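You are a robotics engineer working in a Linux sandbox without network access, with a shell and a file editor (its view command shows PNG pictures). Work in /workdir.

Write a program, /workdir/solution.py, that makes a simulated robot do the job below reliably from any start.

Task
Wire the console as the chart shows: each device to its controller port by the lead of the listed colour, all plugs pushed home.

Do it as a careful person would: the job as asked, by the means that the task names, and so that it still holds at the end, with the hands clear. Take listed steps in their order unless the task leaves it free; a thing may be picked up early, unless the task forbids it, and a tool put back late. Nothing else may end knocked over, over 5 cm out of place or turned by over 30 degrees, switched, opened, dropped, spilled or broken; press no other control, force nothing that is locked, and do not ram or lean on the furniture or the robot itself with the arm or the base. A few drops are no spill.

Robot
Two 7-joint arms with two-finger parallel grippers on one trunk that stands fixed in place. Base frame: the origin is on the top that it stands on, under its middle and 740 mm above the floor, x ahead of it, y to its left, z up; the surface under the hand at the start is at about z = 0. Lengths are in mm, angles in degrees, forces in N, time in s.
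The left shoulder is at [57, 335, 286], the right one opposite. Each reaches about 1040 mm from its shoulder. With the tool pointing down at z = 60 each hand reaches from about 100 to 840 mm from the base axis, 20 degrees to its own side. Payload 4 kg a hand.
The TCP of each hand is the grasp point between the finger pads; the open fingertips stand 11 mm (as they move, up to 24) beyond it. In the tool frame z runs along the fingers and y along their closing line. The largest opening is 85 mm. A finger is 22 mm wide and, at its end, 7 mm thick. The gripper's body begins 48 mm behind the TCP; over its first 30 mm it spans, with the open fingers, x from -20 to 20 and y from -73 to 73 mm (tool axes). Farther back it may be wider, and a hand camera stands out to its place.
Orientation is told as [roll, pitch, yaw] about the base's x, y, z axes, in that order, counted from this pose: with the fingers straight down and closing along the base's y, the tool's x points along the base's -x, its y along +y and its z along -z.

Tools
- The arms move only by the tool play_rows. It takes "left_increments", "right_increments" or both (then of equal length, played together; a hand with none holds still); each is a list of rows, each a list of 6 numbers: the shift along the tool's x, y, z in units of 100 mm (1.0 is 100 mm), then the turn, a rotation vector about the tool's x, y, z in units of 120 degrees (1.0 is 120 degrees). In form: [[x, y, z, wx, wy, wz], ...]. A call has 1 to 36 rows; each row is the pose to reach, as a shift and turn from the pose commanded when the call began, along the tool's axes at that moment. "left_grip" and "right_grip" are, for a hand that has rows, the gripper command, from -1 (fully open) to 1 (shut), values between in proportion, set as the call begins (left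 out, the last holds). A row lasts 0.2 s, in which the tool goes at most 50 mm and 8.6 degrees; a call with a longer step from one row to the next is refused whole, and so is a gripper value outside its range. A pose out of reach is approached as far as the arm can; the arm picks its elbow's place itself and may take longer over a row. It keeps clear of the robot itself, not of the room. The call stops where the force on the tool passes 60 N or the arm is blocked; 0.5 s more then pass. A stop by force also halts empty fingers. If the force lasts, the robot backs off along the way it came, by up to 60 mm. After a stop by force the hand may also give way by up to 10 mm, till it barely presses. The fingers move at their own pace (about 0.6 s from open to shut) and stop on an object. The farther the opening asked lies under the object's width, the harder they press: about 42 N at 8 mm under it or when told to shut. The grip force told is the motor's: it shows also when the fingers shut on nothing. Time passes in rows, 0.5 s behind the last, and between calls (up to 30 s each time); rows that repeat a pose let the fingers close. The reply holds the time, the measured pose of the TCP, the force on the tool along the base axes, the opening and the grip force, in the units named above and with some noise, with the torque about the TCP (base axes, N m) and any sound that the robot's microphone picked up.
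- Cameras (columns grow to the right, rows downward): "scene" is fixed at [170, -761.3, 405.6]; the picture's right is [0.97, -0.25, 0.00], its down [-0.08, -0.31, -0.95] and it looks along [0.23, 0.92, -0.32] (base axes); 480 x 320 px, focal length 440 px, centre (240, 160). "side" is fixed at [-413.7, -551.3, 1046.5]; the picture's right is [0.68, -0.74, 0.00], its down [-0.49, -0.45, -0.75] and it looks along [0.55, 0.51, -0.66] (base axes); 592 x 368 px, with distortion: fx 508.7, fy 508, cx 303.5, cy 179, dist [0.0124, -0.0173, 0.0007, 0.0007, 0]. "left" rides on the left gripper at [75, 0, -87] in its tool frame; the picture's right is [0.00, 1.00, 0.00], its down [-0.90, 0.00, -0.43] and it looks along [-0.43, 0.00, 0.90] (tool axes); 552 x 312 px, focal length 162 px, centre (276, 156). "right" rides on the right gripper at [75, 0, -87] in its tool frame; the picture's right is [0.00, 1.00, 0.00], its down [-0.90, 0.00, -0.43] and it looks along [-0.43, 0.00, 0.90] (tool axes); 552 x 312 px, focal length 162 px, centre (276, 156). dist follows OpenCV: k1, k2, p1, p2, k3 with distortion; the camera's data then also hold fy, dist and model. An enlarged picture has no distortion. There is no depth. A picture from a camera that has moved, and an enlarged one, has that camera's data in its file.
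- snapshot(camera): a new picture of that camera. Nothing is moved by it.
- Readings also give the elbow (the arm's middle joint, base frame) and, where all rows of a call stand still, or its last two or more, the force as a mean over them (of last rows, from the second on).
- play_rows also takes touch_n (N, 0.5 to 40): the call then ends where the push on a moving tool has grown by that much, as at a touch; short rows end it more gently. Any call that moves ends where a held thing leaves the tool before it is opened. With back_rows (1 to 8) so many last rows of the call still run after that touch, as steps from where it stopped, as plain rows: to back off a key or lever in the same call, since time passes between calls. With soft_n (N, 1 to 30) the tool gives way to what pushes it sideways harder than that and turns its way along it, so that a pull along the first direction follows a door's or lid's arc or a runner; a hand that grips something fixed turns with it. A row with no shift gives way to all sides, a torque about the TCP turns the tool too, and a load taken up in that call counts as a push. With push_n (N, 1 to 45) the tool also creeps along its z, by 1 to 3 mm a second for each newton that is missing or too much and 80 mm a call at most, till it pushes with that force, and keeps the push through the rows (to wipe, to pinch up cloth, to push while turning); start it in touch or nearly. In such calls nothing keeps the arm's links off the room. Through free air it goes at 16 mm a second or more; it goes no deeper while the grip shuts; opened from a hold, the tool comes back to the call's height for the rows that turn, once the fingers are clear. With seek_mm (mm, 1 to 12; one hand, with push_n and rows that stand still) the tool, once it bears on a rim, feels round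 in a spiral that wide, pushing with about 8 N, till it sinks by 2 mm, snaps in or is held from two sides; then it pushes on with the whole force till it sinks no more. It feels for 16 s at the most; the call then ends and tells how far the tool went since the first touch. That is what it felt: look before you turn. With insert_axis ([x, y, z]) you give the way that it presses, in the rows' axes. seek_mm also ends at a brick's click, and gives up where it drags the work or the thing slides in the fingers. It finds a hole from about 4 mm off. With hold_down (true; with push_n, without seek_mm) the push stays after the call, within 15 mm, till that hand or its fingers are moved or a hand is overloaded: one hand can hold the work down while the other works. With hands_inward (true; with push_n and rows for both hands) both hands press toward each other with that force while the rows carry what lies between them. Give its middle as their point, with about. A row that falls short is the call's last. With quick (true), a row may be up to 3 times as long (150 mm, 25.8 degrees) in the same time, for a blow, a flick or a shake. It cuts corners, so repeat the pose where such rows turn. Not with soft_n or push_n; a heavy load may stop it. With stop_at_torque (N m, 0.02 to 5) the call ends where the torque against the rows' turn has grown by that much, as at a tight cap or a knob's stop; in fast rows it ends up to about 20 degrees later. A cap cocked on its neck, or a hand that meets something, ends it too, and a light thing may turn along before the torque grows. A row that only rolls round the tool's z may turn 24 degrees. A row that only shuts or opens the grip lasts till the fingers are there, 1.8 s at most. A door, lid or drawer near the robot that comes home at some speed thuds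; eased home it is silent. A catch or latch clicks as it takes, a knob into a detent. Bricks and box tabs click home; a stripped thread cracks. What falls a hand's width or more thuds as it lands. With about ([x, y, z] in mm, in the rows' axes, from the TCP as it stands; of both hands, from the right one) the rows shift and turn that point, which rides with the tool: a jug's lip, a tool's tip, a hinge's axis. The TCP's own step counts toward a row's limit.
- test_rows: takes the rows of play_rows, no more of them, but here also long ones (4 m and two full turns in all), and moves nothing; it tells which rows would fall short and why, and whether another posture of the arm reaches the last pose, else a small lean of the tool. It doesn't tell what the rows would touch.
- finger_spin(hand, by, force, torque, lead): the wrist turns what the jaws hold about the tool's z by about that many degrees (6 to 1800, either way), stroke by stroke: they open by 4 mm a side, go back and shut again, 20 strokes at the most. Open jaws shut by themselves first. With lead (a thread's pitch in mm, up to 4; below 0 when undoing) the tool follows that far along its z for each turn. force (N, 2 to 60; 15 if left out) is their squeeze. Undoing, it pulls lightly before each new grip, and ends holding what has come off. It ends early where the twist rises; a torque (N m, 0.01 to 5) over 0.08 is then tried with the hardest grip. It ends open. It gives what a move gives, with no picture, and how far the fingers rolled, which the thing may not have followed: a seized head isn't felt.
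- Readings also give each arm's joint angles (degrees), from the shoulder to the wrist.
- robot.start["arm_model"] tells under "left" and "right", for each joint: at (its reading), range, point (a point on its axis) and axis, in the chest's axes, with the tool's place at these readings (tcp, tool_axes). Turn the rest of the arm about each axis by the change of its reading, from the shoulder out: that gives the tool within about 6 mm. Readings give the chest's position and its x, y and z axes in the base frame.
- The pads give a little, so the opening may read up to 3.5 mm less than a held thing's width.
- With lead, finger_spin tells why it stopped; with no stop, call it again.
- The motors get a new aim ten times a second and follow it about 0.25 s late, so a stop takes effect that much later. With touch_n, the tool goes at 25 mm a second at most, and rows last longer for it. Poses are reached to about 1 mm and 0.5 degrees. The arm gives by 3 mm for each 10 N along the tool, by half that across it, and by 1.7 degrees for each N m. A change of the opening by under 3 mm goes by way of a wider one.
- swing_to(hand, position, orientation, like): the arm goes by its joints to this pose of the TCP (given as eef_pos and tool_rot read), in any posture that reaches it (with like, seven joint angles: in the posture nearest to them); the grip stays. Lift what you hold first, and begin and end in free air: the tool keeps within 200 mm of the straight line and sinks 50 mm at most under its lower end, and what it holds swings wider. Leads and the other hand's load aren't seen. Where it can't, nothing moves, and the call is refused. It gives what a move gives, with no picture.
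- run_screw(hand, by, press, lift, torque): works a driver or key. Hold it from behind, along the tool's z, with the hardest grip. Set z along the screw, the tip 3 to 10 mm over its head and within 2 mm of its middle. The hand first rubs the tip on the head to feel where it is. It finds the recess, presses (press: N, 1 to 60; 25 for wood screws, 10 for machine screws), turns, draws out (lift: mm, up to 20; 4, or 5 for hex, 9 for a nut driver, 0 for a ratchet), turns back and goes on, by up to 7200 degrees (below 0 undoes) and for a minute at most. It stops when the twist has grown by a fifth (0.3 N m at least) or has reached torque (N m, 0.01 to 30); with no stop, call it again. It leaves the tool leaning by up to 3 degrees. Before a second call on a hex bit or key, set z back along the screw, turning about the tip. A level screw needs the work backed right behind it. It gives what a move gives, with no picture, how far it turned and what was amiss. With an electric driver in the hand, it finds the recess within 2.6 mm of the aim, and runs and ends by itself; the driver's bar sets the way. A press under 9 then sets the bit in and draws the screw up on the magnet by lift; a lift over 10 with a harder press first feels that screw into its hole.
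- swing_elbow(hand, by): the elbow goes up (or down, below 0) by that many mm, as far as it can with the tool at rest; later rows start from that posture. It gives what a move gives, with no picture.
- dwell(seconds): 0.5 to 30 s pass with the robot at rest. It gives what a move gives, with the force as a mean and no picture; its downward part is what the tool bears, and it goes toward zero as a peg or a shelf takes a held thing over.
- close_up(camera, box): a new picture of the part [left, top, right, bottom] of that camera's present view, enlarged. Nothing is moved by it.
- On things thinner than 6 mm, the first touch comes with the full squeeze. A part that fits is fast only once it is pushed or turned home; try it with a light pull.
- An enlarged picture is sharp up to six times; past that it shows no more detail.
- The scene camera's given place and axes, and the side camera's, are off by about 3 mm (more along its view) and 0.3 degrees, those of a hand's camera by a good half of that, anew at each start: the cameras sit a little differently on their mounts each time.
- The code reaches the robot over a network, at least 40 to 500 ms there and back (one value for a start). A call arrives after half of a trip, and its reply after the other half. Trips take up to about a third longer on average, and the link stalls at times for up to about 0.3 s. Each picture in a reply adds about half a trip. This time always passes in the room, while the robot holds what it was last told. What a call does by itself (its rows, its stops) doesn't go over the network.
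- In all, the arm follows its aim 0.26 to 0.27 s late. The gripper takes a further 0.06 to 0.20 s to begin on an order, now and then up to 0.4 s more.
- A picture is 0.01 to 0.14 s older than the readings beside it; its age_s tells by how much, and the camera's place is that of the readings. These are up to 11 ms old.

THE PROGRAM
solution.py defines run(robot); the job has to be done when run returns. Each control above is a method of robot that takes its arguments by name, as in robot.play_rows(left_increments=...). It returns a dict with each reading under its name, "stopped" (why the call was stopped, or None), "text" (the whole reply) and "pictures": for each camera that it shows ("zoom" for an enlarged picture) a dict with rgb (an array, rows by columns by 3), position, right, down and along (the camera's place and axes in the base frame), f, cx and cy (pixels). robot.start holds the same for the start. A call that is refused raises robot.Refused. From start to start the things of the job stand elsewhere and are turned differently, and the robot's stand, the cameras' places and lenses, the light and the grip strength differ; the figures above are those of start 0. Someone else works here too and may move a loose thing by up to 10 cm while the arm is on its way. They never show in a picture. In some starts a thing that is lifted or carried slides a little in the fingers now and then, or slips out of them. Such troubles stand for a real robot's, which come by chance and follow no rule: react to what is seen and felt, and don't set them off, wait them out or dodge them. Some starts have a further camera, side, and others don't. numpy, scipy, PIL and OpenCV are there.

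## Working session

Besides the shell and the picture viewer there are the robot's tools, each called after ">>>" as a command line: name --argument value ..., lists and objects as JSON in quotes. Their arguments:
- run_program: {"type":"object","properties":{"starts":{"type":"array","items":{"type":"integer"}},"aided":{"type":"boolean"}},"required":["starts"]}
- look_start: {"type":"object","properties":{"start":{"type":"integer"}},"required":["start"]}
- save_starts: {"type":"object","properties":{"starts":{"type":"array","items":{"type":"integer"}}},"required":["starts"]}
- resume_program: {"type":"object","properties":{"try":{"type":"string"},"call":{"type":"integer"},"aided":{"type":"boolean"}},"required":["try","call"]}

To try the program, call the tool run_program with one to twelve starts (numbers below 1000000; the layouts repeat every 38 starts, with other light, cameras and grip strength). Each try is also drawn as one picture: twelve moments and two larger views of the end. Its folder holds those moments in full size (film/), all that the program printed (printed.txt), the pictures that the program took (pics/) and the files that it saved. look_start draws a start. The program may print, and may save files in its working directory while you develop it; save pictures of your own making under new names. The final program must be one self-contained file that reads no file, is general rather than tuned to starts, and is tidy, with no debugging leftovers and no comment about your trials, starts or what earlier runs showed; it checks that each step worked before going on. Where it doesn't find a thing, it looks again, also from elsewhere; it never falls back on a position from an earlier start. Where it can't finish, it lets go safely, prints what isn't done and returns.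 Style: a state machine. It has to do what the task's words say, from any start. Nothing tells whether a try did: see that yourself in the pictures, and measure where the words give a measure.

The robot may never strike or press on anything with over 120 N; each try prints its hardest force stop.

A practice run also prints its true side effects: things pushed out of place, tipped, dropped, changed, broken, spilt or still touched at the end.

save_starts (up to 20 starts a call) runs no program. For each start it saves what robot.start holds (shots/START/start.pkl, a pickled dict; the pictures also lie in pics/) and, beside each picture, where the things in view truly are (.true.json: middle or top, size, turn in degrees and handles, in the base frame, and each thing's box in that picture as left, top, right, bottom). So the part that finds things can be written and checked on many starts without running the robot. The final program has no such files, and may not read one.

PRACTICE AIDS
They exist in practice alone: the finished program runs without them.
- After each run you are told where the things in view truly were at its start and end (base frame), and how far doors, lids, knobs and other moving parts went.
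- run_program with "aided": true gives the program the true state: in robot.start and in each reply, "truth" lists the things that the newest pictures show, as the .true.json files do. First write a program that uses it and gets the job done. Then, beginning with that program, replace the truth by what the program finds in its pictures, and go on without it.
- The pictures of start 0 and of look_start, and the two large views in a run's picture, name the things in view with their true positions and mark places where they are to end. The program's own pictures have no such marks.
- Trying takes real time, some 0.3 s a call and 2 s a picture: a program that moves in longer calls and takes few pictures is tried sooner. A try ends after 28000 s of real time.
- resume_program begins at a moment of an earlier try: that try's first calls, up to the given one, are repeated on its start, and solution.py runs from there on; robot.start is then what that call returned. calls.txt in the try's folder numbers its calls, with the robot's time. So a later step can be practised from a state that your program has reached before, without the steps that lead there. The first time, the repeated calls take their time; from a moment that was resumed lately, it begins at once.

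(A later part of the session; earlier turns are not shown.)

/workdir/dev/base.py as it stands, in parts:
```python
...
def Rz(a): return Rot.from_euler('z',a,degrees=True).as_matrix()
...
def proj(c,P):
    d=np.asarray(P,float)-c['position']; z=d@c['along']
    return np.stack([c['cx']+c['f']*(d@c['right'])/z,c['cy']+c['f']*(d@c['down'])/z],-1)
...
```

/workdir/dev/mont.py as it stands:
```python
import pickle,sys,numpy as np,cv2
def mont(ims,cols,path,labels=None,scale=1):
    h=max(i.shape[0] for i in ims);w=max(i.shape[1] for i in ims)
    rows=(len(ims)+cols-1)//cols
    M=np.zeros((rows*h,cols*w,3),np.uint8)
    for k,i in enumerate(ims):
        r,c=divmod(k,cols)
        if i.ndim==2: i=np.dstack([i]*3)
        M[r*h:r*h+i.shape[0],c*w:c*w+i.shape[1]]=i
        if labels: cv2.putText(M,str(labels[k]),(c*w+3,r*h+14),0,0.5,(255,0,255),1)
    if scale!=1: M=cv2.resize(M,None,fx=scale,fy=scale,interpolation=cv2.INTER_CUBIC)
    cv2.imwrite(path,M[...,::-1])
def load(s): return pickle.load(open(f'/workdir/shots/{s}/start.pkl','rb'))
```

```bash
cd /workdir; grep -E '^(seek|touch)' runs/007_start6/printed.txt | cut -c130-900; cat > dev/showpics.py <<'E'
import sys,glob
from mont import *
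F=sorted(f for f in glob.glob(f'/workdir/runs/{sys.argv[1]}/pics/*.png') if '/000_' not in f)
if len(sys.argv)>2:
    a,b=map(int,sys.argv[2].split(':')); F=[f for f in F if a<=int(f.split('/')[-1].split('_')[0])<=b]
I=[cv2.imread(f)[...,::-1] for f in F]
mont([cv2.resize(i,(552,int(552*i.shape[0]/i.shape[1]))) for i in I],3,'/workdir/view/a.png',[f.split('/')[-1] for f in F])
E
cd dev; python3 showpics.py 007_start6
```

```text
04, 143, -77, -95] stopped in row 6 (left hand): the force on the tool changed by as much as was asked; the commanded pose now lies on the row's line, as far along as the tool got ["stopped in row 6 (left hand): the force on the tool changed by as much as was asked; the commanded pose now lies on the row's line, as far along as the tool got"] t 33.5
 145, -81, -100] stopped in row 3 (left hand): it sank and bears again, or is held from two sides; the commanded pose is now the measured one ['the left tool went since the first touch: [1.0, -1.4, -10.3]', 'heard: snap', 'stopped in row 3 (left hand): it sank and bears again, or is held from two sides; the commanded pose is now the measured one'] t 38.3
```

View /workdir/view/a.png

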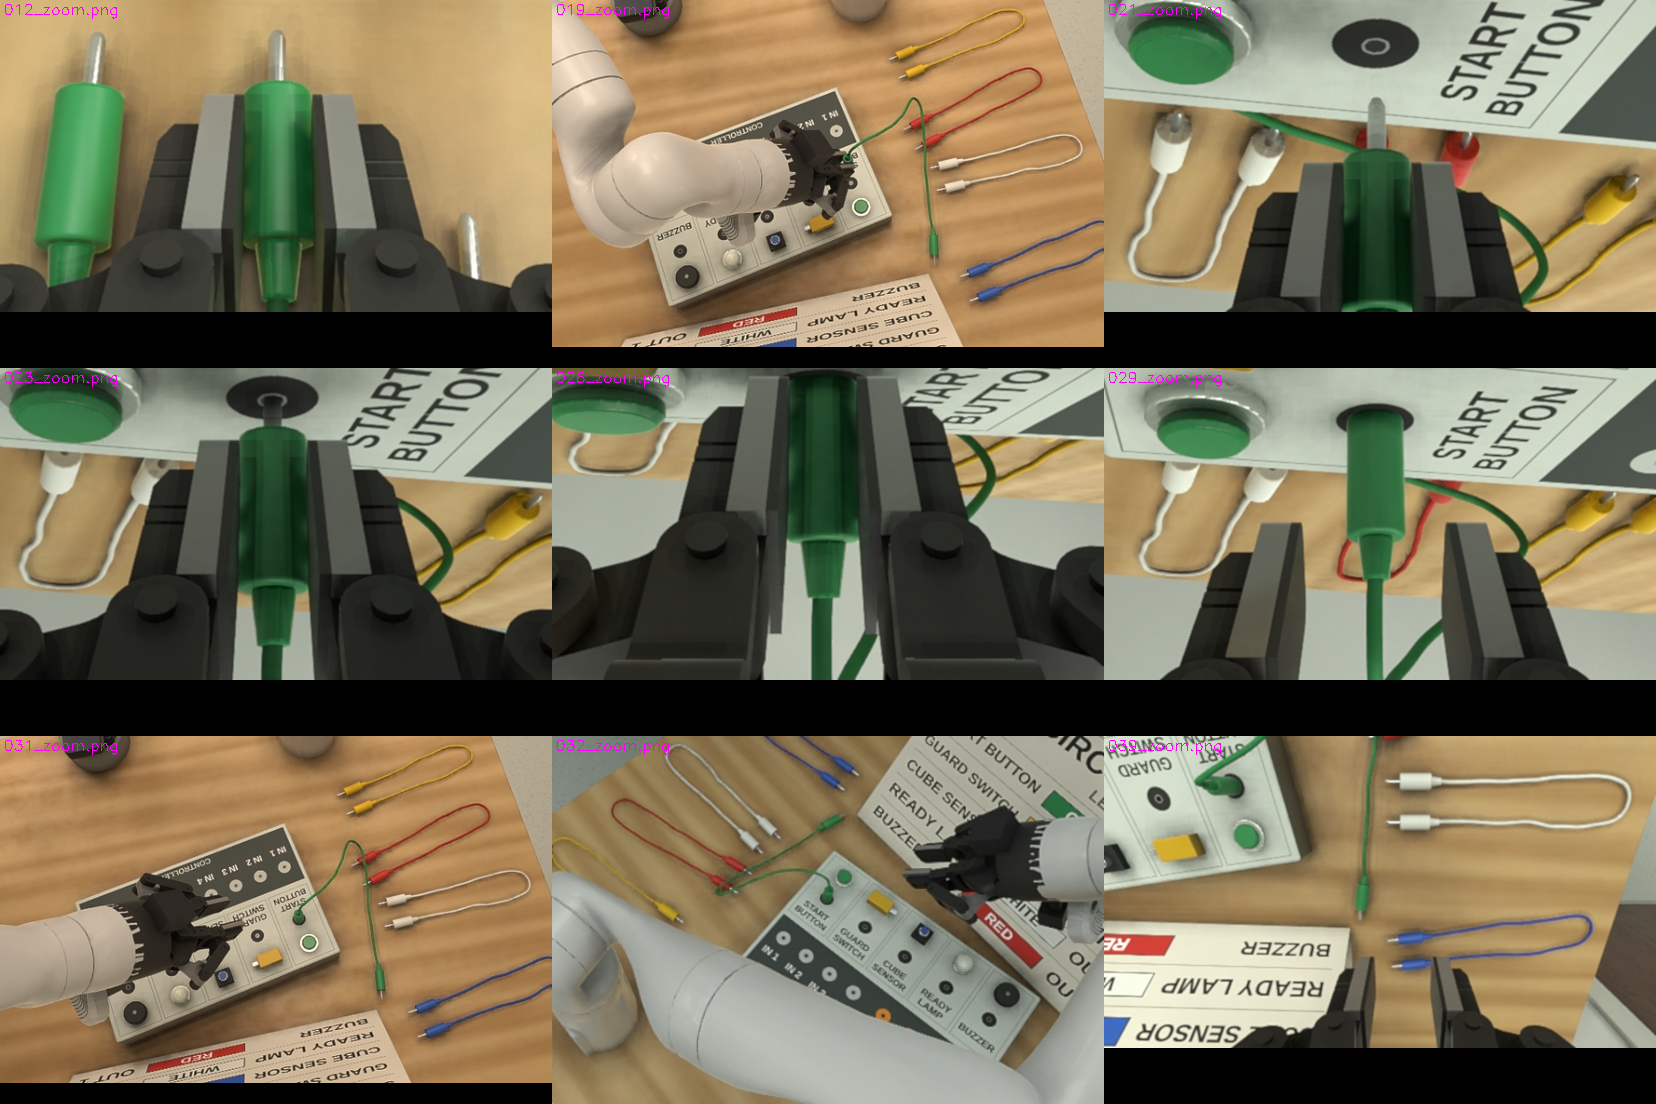

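```bash
cd /workdir/dev; cat > meas3.py <<'E'
from mont import *
from base import *
import json,glob
ims=[]
for s in (0,2,3,8,12,15,18,21,23):
    d=load(s); T={}
    for f in glob.glob(f'../shots/{s}/pics/*.true.json'):
        for t in json.load(open(f))['things']: T[t['name']]=t
    x,y=np.meshgrid(np.arange(-100,900,2.),np.arange(900,-600,-3.)*1)
    x,y=np.meshgrid(np.arange(-100,900,2.5),np.arange(900,-500,-2.5))
    P=np.dstack([x,y,0*x]); out=np.zeros(x.shape+(3,),np.uint8)
    for cam in('right','left'):
        c=d['pictures'][cam]; q=proj(c,P).astype(np.float32); im=cv2.remap(c['rgb'],q[...,0],q[...,1],1)
        im[(P-c['position'])@c['along']<0]=0
        k=(im.max(2)>70)&(out.max(2)<70); out[k]=im[k]
    px=lambda p:(int((p[0]+100)/2.5),int((900-p[1])/2.5))
    for a in range(0,901,100): cv2.line(out,px((a,900)),px((a,-500)),(0,255,255),1)
    for a in range(-400,901,200): cv2.line(out,px((-100,a)),px((900,a)),(0,255,255),1)
    if 'wiring chart' in T:
        t=T['wiring chart']; K=[t['centre']+Rz(t['yaw'])@[a*210,b*96,0] for a,b in((-1,-1),(1,-1),(1,1),(-1,1))]
        cv2.polylines(out,[np.array([px(k) for k in K])],True,(255,0,255),1)
    ims.append(out)
mont(ims,5,'../view/a.png',(0,2,3,8,12,15,18,21,23),scale=0.85)
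E
python3 meas3.py
```

```text
(no output)
```

View /workdir/view/a.png

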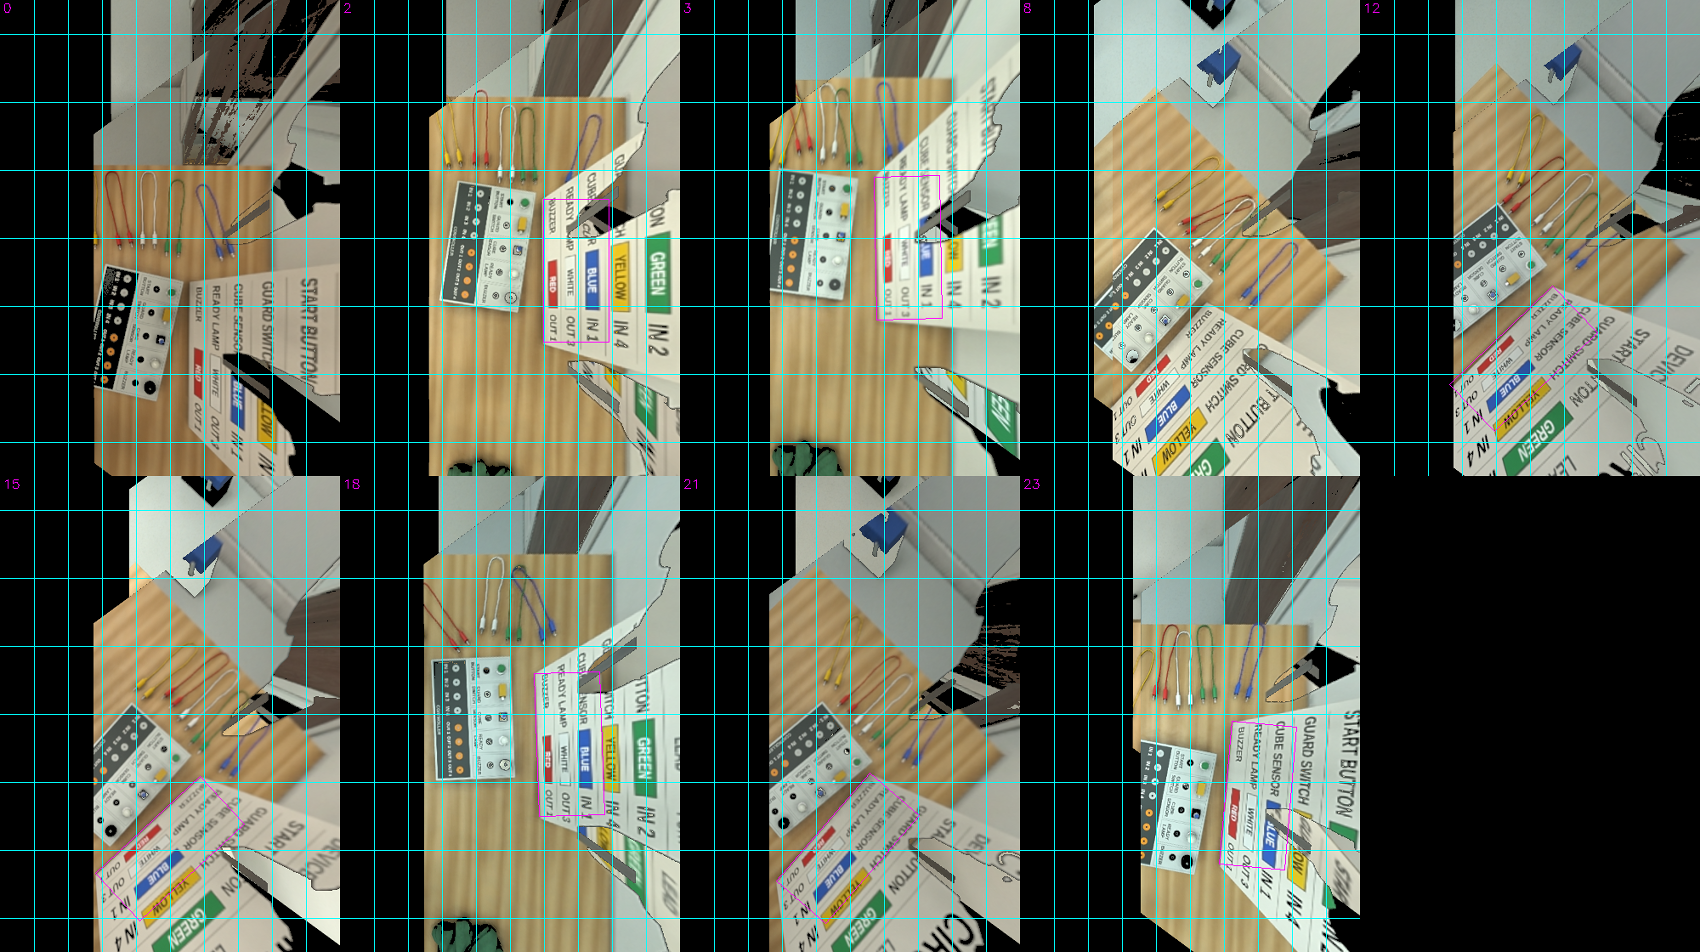

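```bash
cd /workdir/dev; cat > meas4.py <<'E'
from mont import *
from base import *
import json,glob
ims=[]
for s,cam in ((17,'scene'),(2,'side'),(7,'right'),(2,'right')):
    d=load(s); T={}
    for f in glob.glob(f'../shots/{s}/pics/*.true.json'):
        for t in json.load(open(f))['things']: T[t['name']]=t
    t=T['wiring chart']; R=Rz(t['yaw']); L=np.radians(28)
    S=1.7
    x,h=np.meshgrid(np.arange(-230,230,1/S),np.arange(320,-20,-1/S))
    P=np.array([*t['centre'][:2],0])+np.dstack([x,-96+h*np.sin(L),h*np.cos(L)])@R.T
    c=d['pictures'][cam]; q=proj(c,P).astype(np.float32)-.5; im=cv2.remap(c['rgb'],q[...,0],q[...,1],2)
    for a in range(-200,201,50): cv2.line(im,(int((a+230)*S),0),(int((a+230)*S),999),(255,0,255),1); cv2.putText(im,str(a),(int((a+230)*S),12),0,.4,(255,0,0))
    for a in range(0,301,50): cv2.line(im,(0,int((320-a)*S)),(999,int((320-a)*S)),(255,0,255),1); cv2.putText(im,str(a),(0,int((320-a)*S)),0,.4,(255,0,0))
    ims.append(im)
mont(ims,2,'../view/a.png')
E
python3 meas4.py
```

```text
(no output)
```

View /workdir/view/a.png

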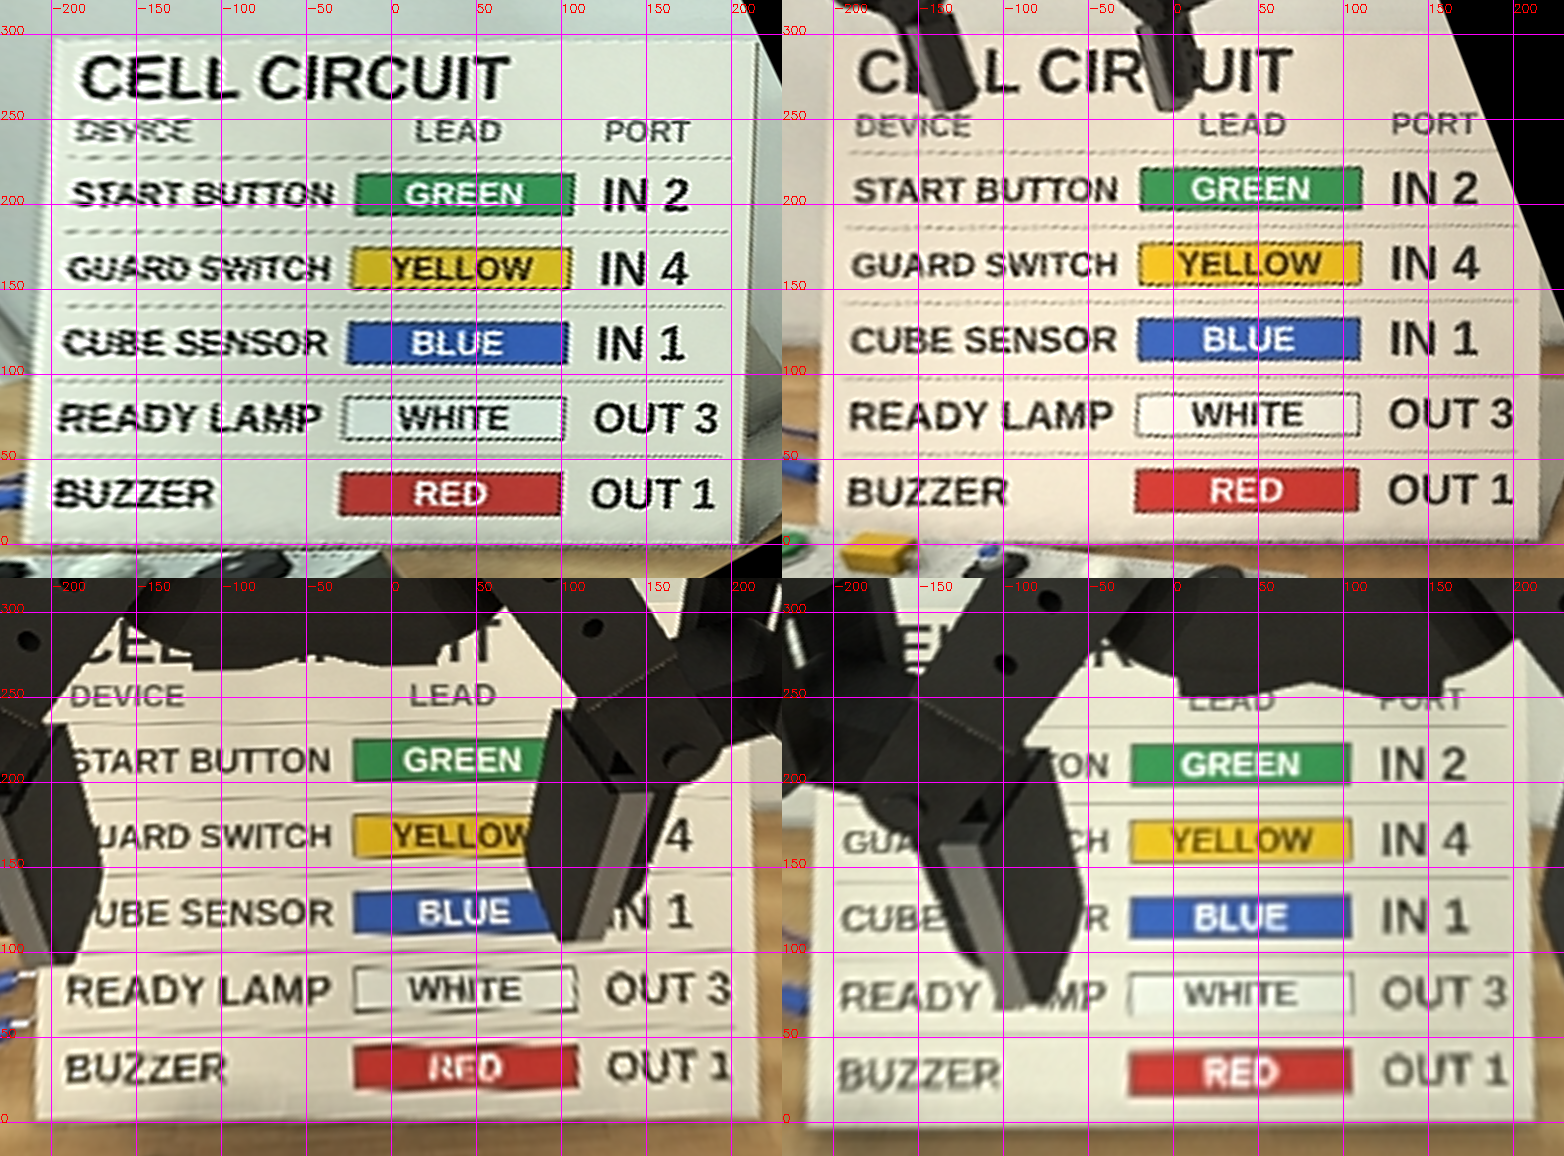

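```bash
cd /workdir/dev; cat > meas5.py <<'E'
from mont import *
from base import *
ims=[]
for s,cam in ((0,'side'),(6,'side'),(7,'side'),(9,'side'),(19,'scene'),(8,'scene')):
    c=load(s)['pictures'][cam]; im=c['rgb'].copy()
    def line(P,col):
        P=np.array(P,float)
        if ((P-c['position'])@c['along']).min()>10: cv2.polylines(im,[proj(c,P).astype(np.int32)],False,col,1)
    t=np.linspace(0,6.3,30)
    for z in(0,60,100): line(np.c_[60*np.cos(t),60*np.sin(t),0*t+z],(255,0,0))
    line([[0,0,100],[-120,0,100]],(0,255,0))
    line([[0,0,100],[0,0,400]],(255,255,0))
    for k in(0.2,0.4): line([[-20-k*(z-100),0,z] for z in range(100,700,100)],(255,0,255))
    ims.append(im)
mont(ims,3,'../view/a.png')
E
python3 meas5.py
```

```text
(no output)
```

View /workdir/view/a.png

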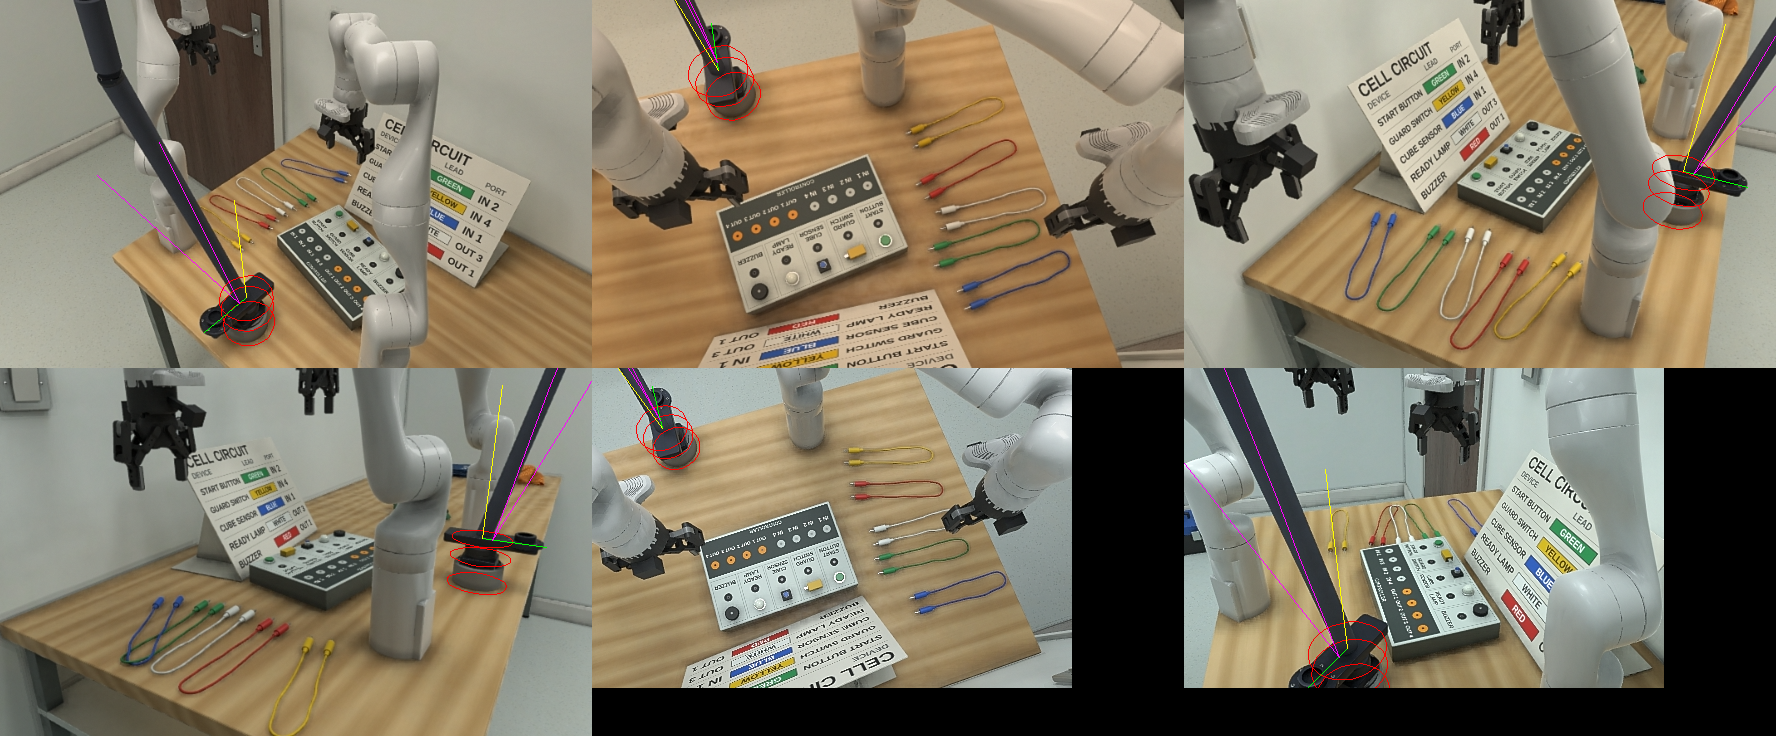

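```bash
cd /workdir; mkdir -p dev/src
cat > dev/src/a_core.py <<'E'
"""Wires the console as its chart shows.

The left hand does the work and the looking; the right arm is parked out of its way. A plug is
taken at a slant from behind, so that a quarter turn of the hand stands it over its socket with the
pin in full view of the hand camera. A plug that can't be taken like that is first laid down anew.
Lengths are in mm and angles in degrees, in the base frame unless a name says otherwise.
"""
import itertools
import re
import warnings
from dataclasses import dataclass, field

import cv2
import numpy as np
from scipy.optimize import least_squares, linear_sum_assignment, minimize
from scipy.spatial.transform import Rotation

warnings.filterwarnings("ignore", "Gimbal lock")

UP = np.array([0.0, 0.0, 1.0])
TOOL_DOWN = np.diag([-1.0, 1.0, -1.0])

# The console, in its own frame: x along the rows, y from the ports to the devices.
DECK = 46.0
CONSOLE_HALF = np.array([160.0, 105.0])
RING = 9.0
PORTS = {f"{kind} {n + 1}": (first + 37.3 * n, -40.5)
         for kind, first in (("IN", -134.5), ("OUT", 22.6)) for n in range(4)}
DEVICES = {name: (62.4 * (n - 2), 40.5) for n, name in
           enumerate(("START BUTTON", "GUARD SWITCH", "CUBE SENSOR", "READY LAMP", "BUZZER"))}
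SOCKETS = {**PORTS, **DEVICES}

# The chart, in its own frame: x to the right along its foot, y toward its back.
CARD_HALF, CARD_HEIGHT, CARD_LEAN, STAND_DEPTH = 210.0, 302.0, np.radians(29.0), 193.0
CARD_ROWS = 209.5 - 44.7 * np.arange(5)
SWATCH = (-23.0, 108.0)

# A plug, along its axis from its middle toward the pin.
TIP, FACE, REAR, TAIL, RADIUS = 25.5, 11.5, -16.5, -25.5, 6.5
CORD = 390.0
COLOURS = ("red", "yellow", "green", "blue", "white")

# The hand, in the tool frame.
FINGERTIP, PAD_HALF = 24.0, 11.0
CAMERA_AT = np.array([75.0, 0.0, -87.0])
CAMERA_AXES = np.array([[0, 1, 0], [-0.9031, 0, -0.4294], [-0.4294, 0, 0.9031]]).T
OPEN, AJAR = 26.0, 22.0


class Setback(Exception):
    """A step didn't work; the job goes on from a new look."""


# ---------------------------------------------------------------- geometry

def unit(v):
    v = np.asarray(v, float)
    return v / np.maximum(np.linalg.norm(v, axis=-1, keepdims=True), 1e-9)


def heading(azimuth, pitch=0.0):
    a, p = np.broadcast_arrays(np.radians(azimuth), np.radians(pitch))
    return np.stack([np.cos(a) * np.cos(p), np.sin(a) * np.cos(p), np.sin(p)], -1)


def azimuth_of(v):
    return np.degrees(np.arctan2(v[..., 1], v[..., 0]))


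def angle_between(a, b):
    return np.degrees(np.arccos(np.clip((unit(a) * unit(b)).sum(-1), -1, 1)))


def frame(x, z):
    """Axes with this z and an x as near as may be to the given one."""
    z = unit(z)
    x = unit(x - z * (x * z).sum(-1, keepdims=True))
    x, z = np.broadcast_arrays(x, z)
    return np.stack([x, np.cross(z, x), z], -1)


def grid(*axes):
    return np.stack(np.meshgrid(*axes, indexing="ij"), -1).reshape(-1, len(axes)).astype(float)


def ramp(x, low, high):
    return np.clip((x - low) / (high - low), 0, 1)


def box_distance(points, low, high):
    out = np.maximum(low - points, points - high)
    return np.linalg.norm(np.maximum(out, 0), axis=-1) + np.minimum(out.max(-1), 0)


def segment_distance(points, a, b):
    along = b - a
    t = ((points - a) * along).sum(-1, keepdims=True) / (along * along).sum(-1, keepdims=True)
    return np.linalg.norm(points - a - np.clip(t, 0, 1) * along, axis=-1)


@dataclass
class Place:
    """Where a thing stands on the table."""
    x: float
    y: float
    yaw: float

    @property
    def axes(self):
        return frame(heading(self.yaw), UP)

    def to_base(self, points):
        return np.asarray(points, float) @ self.axes.T + [self.x, self.y, 0]

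    def to_own(self, points):
        return (np.asarray(points, float) - [self.x, self.y, 0]) @ self.axes


@dataclass
class Plug:
    """A plug's middle and the way its pin points."""
    middle: np.ndarray
    axis: np.ndarray

    def at(self, along):
        return self.middle + np.multiply.outer(along, self.axis)

    def to_base(self, position, axes):
        return Plug(position + axes @ self.middle, axes @ self.axis)

    def to_tool(self, position, axes):
        return Plug((self.middle - position) @ axes, self.axis @ axes)

    def balls(self):
        along = np.array([22.0, 16.0, 6.0, -2.5, -11.0, -21.0])
        return np.c_[self.at(along), [2.5, 2.5, RADIUS, RADIUS, RADIUS, 3.5]]


# ---------------------------------------------------------------- the arm and what is in its way

class Arm:
    """Kinematics of a seven-joint arm, for many postures at once."""

    def __init__(self, start, hand):
        model = start["arm_model"][hand]
        chest, turn = np.array(start["chest position"]), np.array(start["chest axes"]).T
        points = np.vstack([model["point"], model["tcp"]]) @ turn.T + chest
        axes = unit(np.array(model["axis"]) @ turn.T)
        tool = turn @ np.array(model["tool_axes"]).T
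        for j, angle in enumerate(model["at"]):
            back = Rotation.from_rotvec(-angle * axes[j], degrees=True).as_matrix()
            points[j + 1:] = points[j] + (points[j + 1:] - points[j]) @ back.T
            axes[j + 1:] = axes[j + 1:] @ back.T
            tool = back @ tool
        self.points, self.axes, self.tool = points, axes, Rotation.from_matrix(tool).as_matrix()
        self.low, self.high = np.array(model["range"]).T
        self.signs = np.round(axes[np.arange(7), [2, 1, 2, 1, 2, 1, 2]])
        self.shoulder = np.array([points[0, 0], points[0, 1], points[1, 2]])
        self.upper, self.fore, self.hand = np.diff(points[[1, 3, 5, 7], 2])
        self.crosses = np.cross(axes[:, None], np.eye(3)).transpose(0, 2, 1)

    def forward(self, q):
        """TCP, tool axes, joint points and joint axes of each posture."""
        q = np.radians(np.atleast_2d(q))
        turn = np.broadcast_to(np.eye(3), (len(q), 3, 3))
        point = np.broadcast_to(self.points[0], (len(q), 3))
        points, axes = [], []
        for j, cross in enumerate(self.crosses):
            points.append(point)
            axes.append(turn @ self.axes[j])
            angle = q[:, j, None, None]
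            turn = turn @ (np.eye(3) + np.sin(angle) * cross + (1 - np.cos(angle)) * (cross @ cross))
            point = point + turn @ (self.points[j + 1] - self.points[j])
        return point, turn @ self.tool, np.stack(points, 1), np.stack(axes, 1)

    def margin(self, q):
        return np.minimum(q - self.low, self.high - q).min(-1)

    def refine(self, q, position, axes=None, steps=3):
        """The postures nearest to q that reach the pose, or the position alone."""
        q = np.array(np.atleast_2d(q), float)
        for _ in range(steps):
            tcp, tool, points, joint_axes = self.forward(q)
            error = (position - tcp) / 300
            jacobian = np.cross(joint_axes, tcp[:, None] - points) / 300
            ease = np.ones(q.shape + (1,))
            if axes is None:
                ease = ramp(np.minimum(q - self.low, self.high - q), 4, 40)[..., None]
            else:
                turn = Rotation.from_matrix(axes @ tool.transpose(0, 2, 1)).as_rotvec()
                error = np.hstack([error, turn])
                jacobian = np.concatenate([jacobian, joint_axes], 2)
            normal = jacobian.transpose(0, 2, 1) @ (ease * jacobian) + 1e-4 * np.eye(error.shape[1])
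            q += np.degrees(((ease * jacobian) @ np.linalg.solve(normal, error[..., None]))[..., 0])
        return q

    def postures(self, position, axes):
        """Postures that reach a pose, over the elbow's places and both ways to bend the wrist."""
        reach = position - axes[:, 2] * self.hand - self.shoulder
        span = np.linalg.norm(reach)
        if not 255 < span < self.upper + self.fore - 12:
            return np.zeros((0, 7))
        line = frame(UP, reach)
        ahead = (self.upper ** 2 - self.fore ** 2 + span ** 2) / (2 * span)
        swivel = heading(np.arange(-100, 101, 10)) * np.sqrt(self.upper ** 2 - ahead ** 2)
        elbow = (swivel + ahead * UP) @ line.T
        hinge = np.cross(elbow, reach - elbow)
        upper, fore = (frame(np.cross(hinge, link), link) for link in (elbow, reach - elbow))
        shoulder = Rotation.from_matrix(upper).as_euler("ZYZ", degrees=True)
        wrist = Rotation.from_matrix(fore.transpose(0, 2, 1) @ axes @ self.tool.T).as_euler("ZYZ", degrees=True)
        bend = angle_between(elbow, reach - elbow)[:, None]
        q = np.vstack([np.hstack([shoulder, bend, way]) for way in (wrist, wrist * [1, -1, 1] + [180, 0, 180])])
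        q = (q * self.signs + 180) % 360 - 180
        q = q[self.margin(q) > 0]
        if len(q):
            q = self.refine(q, position, axes)
            q = q[(np.linalg.norm(self.forward(q)[0] - position, axis=1) < 1) & (self.margin(q) > 5)]
        return q


def hand_boxes(width):
    """The half of the hand at y > 0 as boxes (low corner, high corner); the fingers come first."""
    y = width / 2
    return np.array([
        [[-PAD_HALF, y, -14], [PAD_HALF, y + 7, FINGERTIP]],
        [[-PAD_HALF, y + 7, -14], [PAD_HALF, y + 13.5, 17]],
        [[-14, y, -35], [14, y + 36, -14]],
        [[-18, y, -50], [18, y + 48, -35]],
        [[-20, 0, -100], [20, 68, -50]],
        [[-55, 0, -125], [-32, 20, -82]],
        [[64, 0, -121], [96, 15, -88]],
        [[37, 0, -170], [78, 47, -135]],
        [[-38, 0, -200], [38, 38, -100]]], float)


def hand_points(width, boxes=slice(None)):
    corners = np.array([c for box in hand_boxes(width)[boxes] for c in itertools.product(*box.T)])
    return np.unique(np.vstack([corners, corners * [1, -1, 1]]), axis=0)


class Room:
    """What the left arm has to keep clear of."""
    MAST = [((0, 0, 0), (0, 0, 60), 58), ((-100, 0, 100), (55, 0, 100), 35),
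            ((-10, 0, 100), (-125, 0, 620), 30), ((-125, 0, 620), (-125, 0, 1200), 35)]

    def __init__(self):
        self.console = self.chart = self.wall = None
        self.posts = [(np.array(a, float), np.array(b, float), r) for a, b, r in self.MAST]
        self.standing = {}
        self.lying = []

    def socket(self, name):
        return self.console.to_base([*SOCKETS[name], DECK])

    def seated(self, name):
        return Plug(self.socket(name) + FACE * UP, -UP)

    def on_console(self, points, rim=0.0):
        return (np.abs(self.console.to_own(points)[..., :2]) < CONSOLE_HALF + rim).all(-1)

    def ground(self, points):
        return np.where(self.on_console(points), DECK, 0.0)

    def to_ground(self, points):
        """Distance to the table and the console's case."""
        gap = points[..., 2]
        if self.console:
            case = box_distance(self.console.to_own(points), np.r_[-CONSOLE_HALF, -50], np.r_[CONSOLE_HALF, DECK])
            gap = np.minimum(gap, case)
        return gap

    def to_furniture(self, points):
        """Distance to the chart, the wall behind it and the robot's posts."""
        gap = np.min([segment_distance(points, a, b) - r for a, b, r in self.posts], 0)
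        if not self.chart:
            return np.minimum(gap, points[..., 2] - CARD_HEIGHT)
        x, y, z = np.moveaxis(self.chart.to_own(points), -1, 0)
        sides = np.stack([np.abs(x) - CARD_HALF, np.maximum.reduce([
            z * np.sin(CARD_LEAN) - y * np.cos(CARD_LEAN), z - CARD_HEIGHT * np.cos(CARD_LEAN), y - STAND_DEPTH])], -1)
        card = np.linalg.norm(np.maximum(sides, 0), axis=-1) + np.minimum(sides.max(-1), 0)
        return np.minimum.reduce([gap, card, -self.wall.to_own(points)[..., 1]])

    def balls(self):
        """The devices and the plugs, as rows of centre and radius."""
        if not self.console:
            return np.zeros((0, 4))
        tops = np.array([[x + dx, 82 + dy, DECK + 8] for x, _ in DEVICES.values() for dx, dy in grid((-9, 9), (-6, 6))])
        plugs = [self.seated(name) for name in self.standing] + self.lying
        return np.vstack([np.c_[self.console.to_base(tops), np.full(len(tops), 10.0)]] + [p.balls() for p in plugs])

    def arches(self):
        """Where the cords rise from the standing plugs."""
        return np.array([[*self.socket(name) + 50 * UP, 30] for name in self.standing]).reshape(-1, 4)


def hand_to_balls(positions, axes, width, balls):
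    """For each pose, the hand's least distance to the balls."""
    if not len(balls):
        return np.full(len(positions), 1000.0)
    local = (balls[:, :3] - positions[:, None]) @ axes
    local[..., 1] = np.abs(local[..., 1])
    boxes = hand_boxes(width)
    return (box_distance(local[:, :, None], boxes[:, 0], boxes[:, 1]).min(2) - balls[:, 3]).min(1)


def placed(points, positions, axes):
    return positions[:, None] + points @ axes.transpose(0, 2, 1)


def hand_fits(room, positions, axes, width):
    """Clearance of the hand at work: the fingertips may come within 1 mm of the ground."""
    tips, rest = (placed(hand_points(width, part), positions, axes) for part in (slice(2), slice(2, None)))
    edges = placed(grid((-PAD_HALF, PAD_HALF), (-width / 2 - 7, 0, width / 2 + 7), (-7, 0, 8, 16)), positions, axes)
    gap = np.minimum.reduce([room.to_ground(rest).min(1) - 5, room.to_furniture(rest).min(1) - 12,
                             room.to_furniture(tips).min(1) - 5, room.to_ground(edges).min(1) + 4,
                             hand_to_balls(positions, axes, width, room.balls())])
    return np.where(room.to_ground(tips).min(1) > 0.8, gap, -1.0)


def links_gap(room, arm, q):
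    """Clearance of the arm's links from the room, and of its hand from the arm itself."""
    tcp, _, joints, _ = arm.forward(q)
    elbow, wrist = joints[:, 3, None], joints[:, 5, None]
    share = np.linspace(0, 1, 6)[:, None]
    upper = elbow + share[:3] * (arm.shoulder - elbow)
    lower = np.concatenate([elbow + share * (wrist - elbow), wrist + 0.55 * share * (tcp[:, None] - wrist)], 1)
    links = np.concatenate([upper, lower], 1)
    hand = wrist + share * (tcp[:, None] - wrist)
    return np.minimum.reduce([room.to_furniture(links).min(1) - 50, links[..., 2].min(1) - 105,
                              segment_distance(hand, arm.shoulder, elbow).min(1) - 125])
E
cat > dev/src/b_motion.py <<'E'


# ---------------------------------------------------------------- moving

@dataclass
class Load:
    """A plug in the hand (tool frame), and the point that its cord is tied to, if any."""
    plug: Plug
    anchor: np.ndarray = None


class Hand:
    """One arm: its readings, its straight moves and its swings between postures."""

    def __init__(self, robot, side, room):
        self.robot, self.side, self.room = robot, side, room
        self.arm = Arm(robot.start, side)
        self.reply = robot.start
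        self.aim = self.pose
        self.load = None

    def reading(self, name):
        return np.array(self.reply[f"{self.side}_{name}"], float)

    @property
    def pose(self):
        turn = Rotation.from_euler("xyz", self.reading("tool_rot"), degrees=True)
        return self.reading("eef_pos"), turn.as_matrix() @ TOOL_DOWN

    @property
    def joints(self):
        return self.reading("joint angles")

    @property
    def width(self):
        return float(self.reading("grip_width"))

    def heard(self, sound):
        return bool(re.search(rf"heard:.*{sound}", self.reply["text"]))

    def line(self, *goals, axes=None, width=None, step=40.0, **options):
        """Goes straight through the positions; tells whether it got to the last one."""
        origin, start_axes = self.aim
        axes = start_axes if axes is None else axes
        turn = Rotation.from_matrix(start_axes.T @ axes).as_rotvec(degrees=True)
        path, last = [], origin
        for goal in goals:
            count = int(np.ceil(max(np.linalg.norm(goal - last) / step, np.linalg.norm(turn) / 8, 1)))
            path += list(np.linspace(last, goal, count + 1)[1:])
            last = goal
        turning = max(np.ceil(np.linalg.norm(turn) / 8), 1)
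        rows = [[*((p - origin) @ start_axes / 100), *(turn / 120 * min((i + 1) / turning, 1))]
                for i, p in enumerate(path)]
        options[f"{self.side}_increments"] = np.array(rows).tolist()
        if width is not None:
            options[f"{self.side}_grip"] = 1 - 2 * width / 85
        try:
            self.reply = self.robot.play_rows(**options)
        except self.robot.Refused as refusal:
            raise Setback(f"a move was refused: {refusal}") from None
        arrived = not self.reply["stopped"] and np.linalg.norm(self.pose[0] - last) < 6
        self.aim = (np.array(last, float), axes) if arrived and "push_n" not in options else self.pose
        return arrived

    def grip(self, width):
        self.line(self.aim[0], width=width)

    def swing(self, q):
        position, axes = (x[0] for x in self.arm.forward(q)[:2])
        angles = Rotation.from_matrix(axes @ TOOL_DOWN).as_euler("xyz", degrees=True)
        try:
            self.reply = self.robot.swing_to(hand=self.side, position=position.tolist(),
                                             orientation=angles.tolist(), like=q.tolist())
        except self.robot.Refused:
            return False
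        arrived = not self.reply["stopped"] and np.linalg.norm(self.pose[0] - position) < 6
        self.aim = (position, axes) if arrived else self.pose
        if not arrived:
            raise Setback(f"a swing ended early: {self.reply['stopped']}")
        return True

    def gap(self, q):
        """Clearance of the whole arm, with what it holds, in each posture."""
        tcp, tool = self.arm.forward(q)[:2]
        points = hand_points(OPEN)
        if self.load:
            points = np.vstack([points, self.load.plug.at(TIP)])
        points = placed(points, tcp, tool)
        balls = np.vstack([self.room.balls(), self.room.arches()])
        return np.minimum.reduce([self.room.to_ground(points).min(1) - 10, self.room.to_furniture(points).min(1),
                                  hand_to_balls(tcp, tool, OPEN, balls), links_gap(self.room, self.arm, q)])

    def passable(self, vias):
        """Whether swings through these postures stay clear, near their straight lines and within the cord's reach."""
        legs = [np.linspace(a, b, int(np.abs(b - a).max() / 4) + 3) for a, b in zip(vias, vias[1:])]
        if self.arm.margin(vias[1:]).min() < 4:
            return False
        tracks = [self.arm.forward(leg)[0] for leg in legs]
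        for tcp in tracks:
            if (segment_distance(tcp, tcp[0], tcp[-1] + 1e-3).max() > (60 if self.load else 150)
                    or tcp[:, 2].min() < min(tcp[0, 2], tcp[-1, 2]) - 35):
                return False
        tcp = np.vstack(tracks)
        if self.load and self.load.anchor is not None:
            stretch = np.linalg.norm(tcp - self.load.anchor, axis=1)
            if stretch.max() > max(0.8 * CORD, stretch[0] + 5, stretch[-1] + 5):
                return False
        gap = self.gap(np.vstack(legs))
        near_ends = [gap[end] - 3 + 0.1 * np.linalg.norm(tcp - tcp[end], axis=1) for end in (0, -1)]
        return bool((gap >= np.minimum(np.minimum(*near_ends), 25)).all())

    def route(self, start, goal, thorough=False):
        """The postures to swing through, the goal among them, or None."""
        ends = self.arm.forward([start, goal])[0]
        shapes = [(1, 0), (2, 0), (2, 50), (3, 30), (3, 90), (4, 60), (4, 160)]
        if thorough:
            shapes = [(5, 0), (6, 100), (6, 220), (5, 320)]
        for count, rise in shapes:
            vias = np.linspace(start, goal, count + 1)
            if count > 1:
                track = np.linspace(*ends, count + 1)[1:-1] + rise * UP
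                vias[1:-1] = self.arm.refine(vias[1:-1], track, steps=5)
            if self.passable(vias):
                return vias[1:]
        return None

    def travel(self, goals):
        """Goes to the first of the postures that there is a way to, and returns its index."""
        for thorough in (False, True):
            for index, goal in enumerate(goals):
                vias = self.route(self.joints, goal, thorough)
                if vias is not None and all(self.swing(q) for q in vias):
                    return index
        raise Setback("there is no free way for the arm")

    def strain(self, q):
        """How awkward each posture is, in the units of joint travel."""
        return (6 * np.maximum(22 - self.arm.margin(q), 0) + 4 * np.maximum(20 - np.abs(q[:, 5]), 0)
                + 1.5 * np.maximum(70 - links_gap(self.room, self.arm, q), 0))

    def stances(self, position, axes, shifts=()):
        """Postures at a pose from which straight moves by each of the shifts are free."""
        q = self.arm.postures(position, axes)
        if len(q):
            q = q[links_gap(self.room, self.arm, q) > 8]
        for shift in shifts:
            if len(q):
                there = self.arm.refine(q, position + shift, axes, steps=4)
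                q = q[(self.arm.margin(there) > 6) & (links_gap(self.room, self.arm, there) > 3)
                      & (np.abs(there - q).max(1) < 45)
                      & (np.linalg.norm(self.arm.forward(there)[0] - position - shift, axis=1) < 1)]
        return q

    def stance_to_look(self, eye, target):
        """Postures, best first, that have the camera at the eye and the target clear of the fingers."""
        in_tool = frame(np.array([1.0, 0, 0]), np.array([-0.06, 0, 1]))
        found = []
        for azimuth in range(0, 360, 30):
            axes = frame(heading(azimuth), target - eye) @ in_tool.T
            found.append(self.arm.postures(eye - axes @ CAMERA_AT, axes))
        q = np.vstack(found)
        if len(q):
            q = q[self.gap(q) > 20]
        return q[np.argsort(joint_travel(q, self.joints) + self.strain(q))] if len(q) else q


def joint_travel(a, b):
    return np.linalg.norm((a - b) * [1, 1, 0.7, 1, 0.8, 1, 0.8], axis=-1)
E
cat > dev/wrap.py <<'E'


# ======== DEV RECORDER
import pickle as _pk, time as _tm, traceback as _tb
class _Rec:
    def __init__(s, robot):
        s.r = robot; s.start = robot.start; s.Refused = robot.Refused; s.log = [('start', {}, s._slim(robot.start), 0)]; s.n = 0
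    def _slim(s, o):
        o = dict(o); o['pictures'] = {k: {**v, 'rgb': cv2.imencode('.png', v['rgb'])[1]} for k, v in o.get('pictures', {}).items()}; return o
    def __getattr__(s, name):
        def f(**kw):
            t = _tm.time(); s.n += 1
            try: o = getattr(s.r, name)(**kw)
            except s.r.Refused as e:
                print(f'   [{s.n}] {name} REFUSED', e); s.log.append((name, kw, {'refused': str(e)}, 0)); raise
            s.log.append((name, kw, s._slim(o), _tm.time() - t))
            if 'left_eef_pos' in o:
                h = 'right' if kw.get('hand') == 'right' or 'right_increments' in kw else 'left'
                ex = [l[:150] for l in o['text'].split('\n') if not l.startswith(('time_s', 'left_', 'right_', 'chest', 'left joints', 'right joints'))]
                print(f'   [{s.n}] t={o["time_s"]} ({_tm.time()-t:.0f}) {name[:5]} {h[0]}', o[h + '_eef_pos'], 'F', o[h + '_force'], 'w', o[h + '_grip_width'], 'q', np.round(o[h + '_joint angles']).astype(int).tolist(), *ex)
            else: print(f'   [{s.n}] {name}')
            return o
        return f
_run = run
def run(robot):
    r = _Rec(robot); t = _tm.time()
    try: _run(r)
    except Exception: print(_tb.format_exc())
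    _pk.dump(r.log, open('log.pkl', 'wb'))
    print('\n' * 3 + ' ' * 4000 + 'real %.0f s' % (_tm.time() - t))
E
cat > dev/build.sh <<'E'
#!/bin/bash
cd /workdir/dev
cat src/*.py > sol.py
cp sol.py ../solution.py
for f in "$@"; do cat $f >> ../solution.py; done
python3 -m py_compile ../solution.py; rm -rf ../__pycache__
E
chmod +x dev/build.sh
```

```text
(no output)
```

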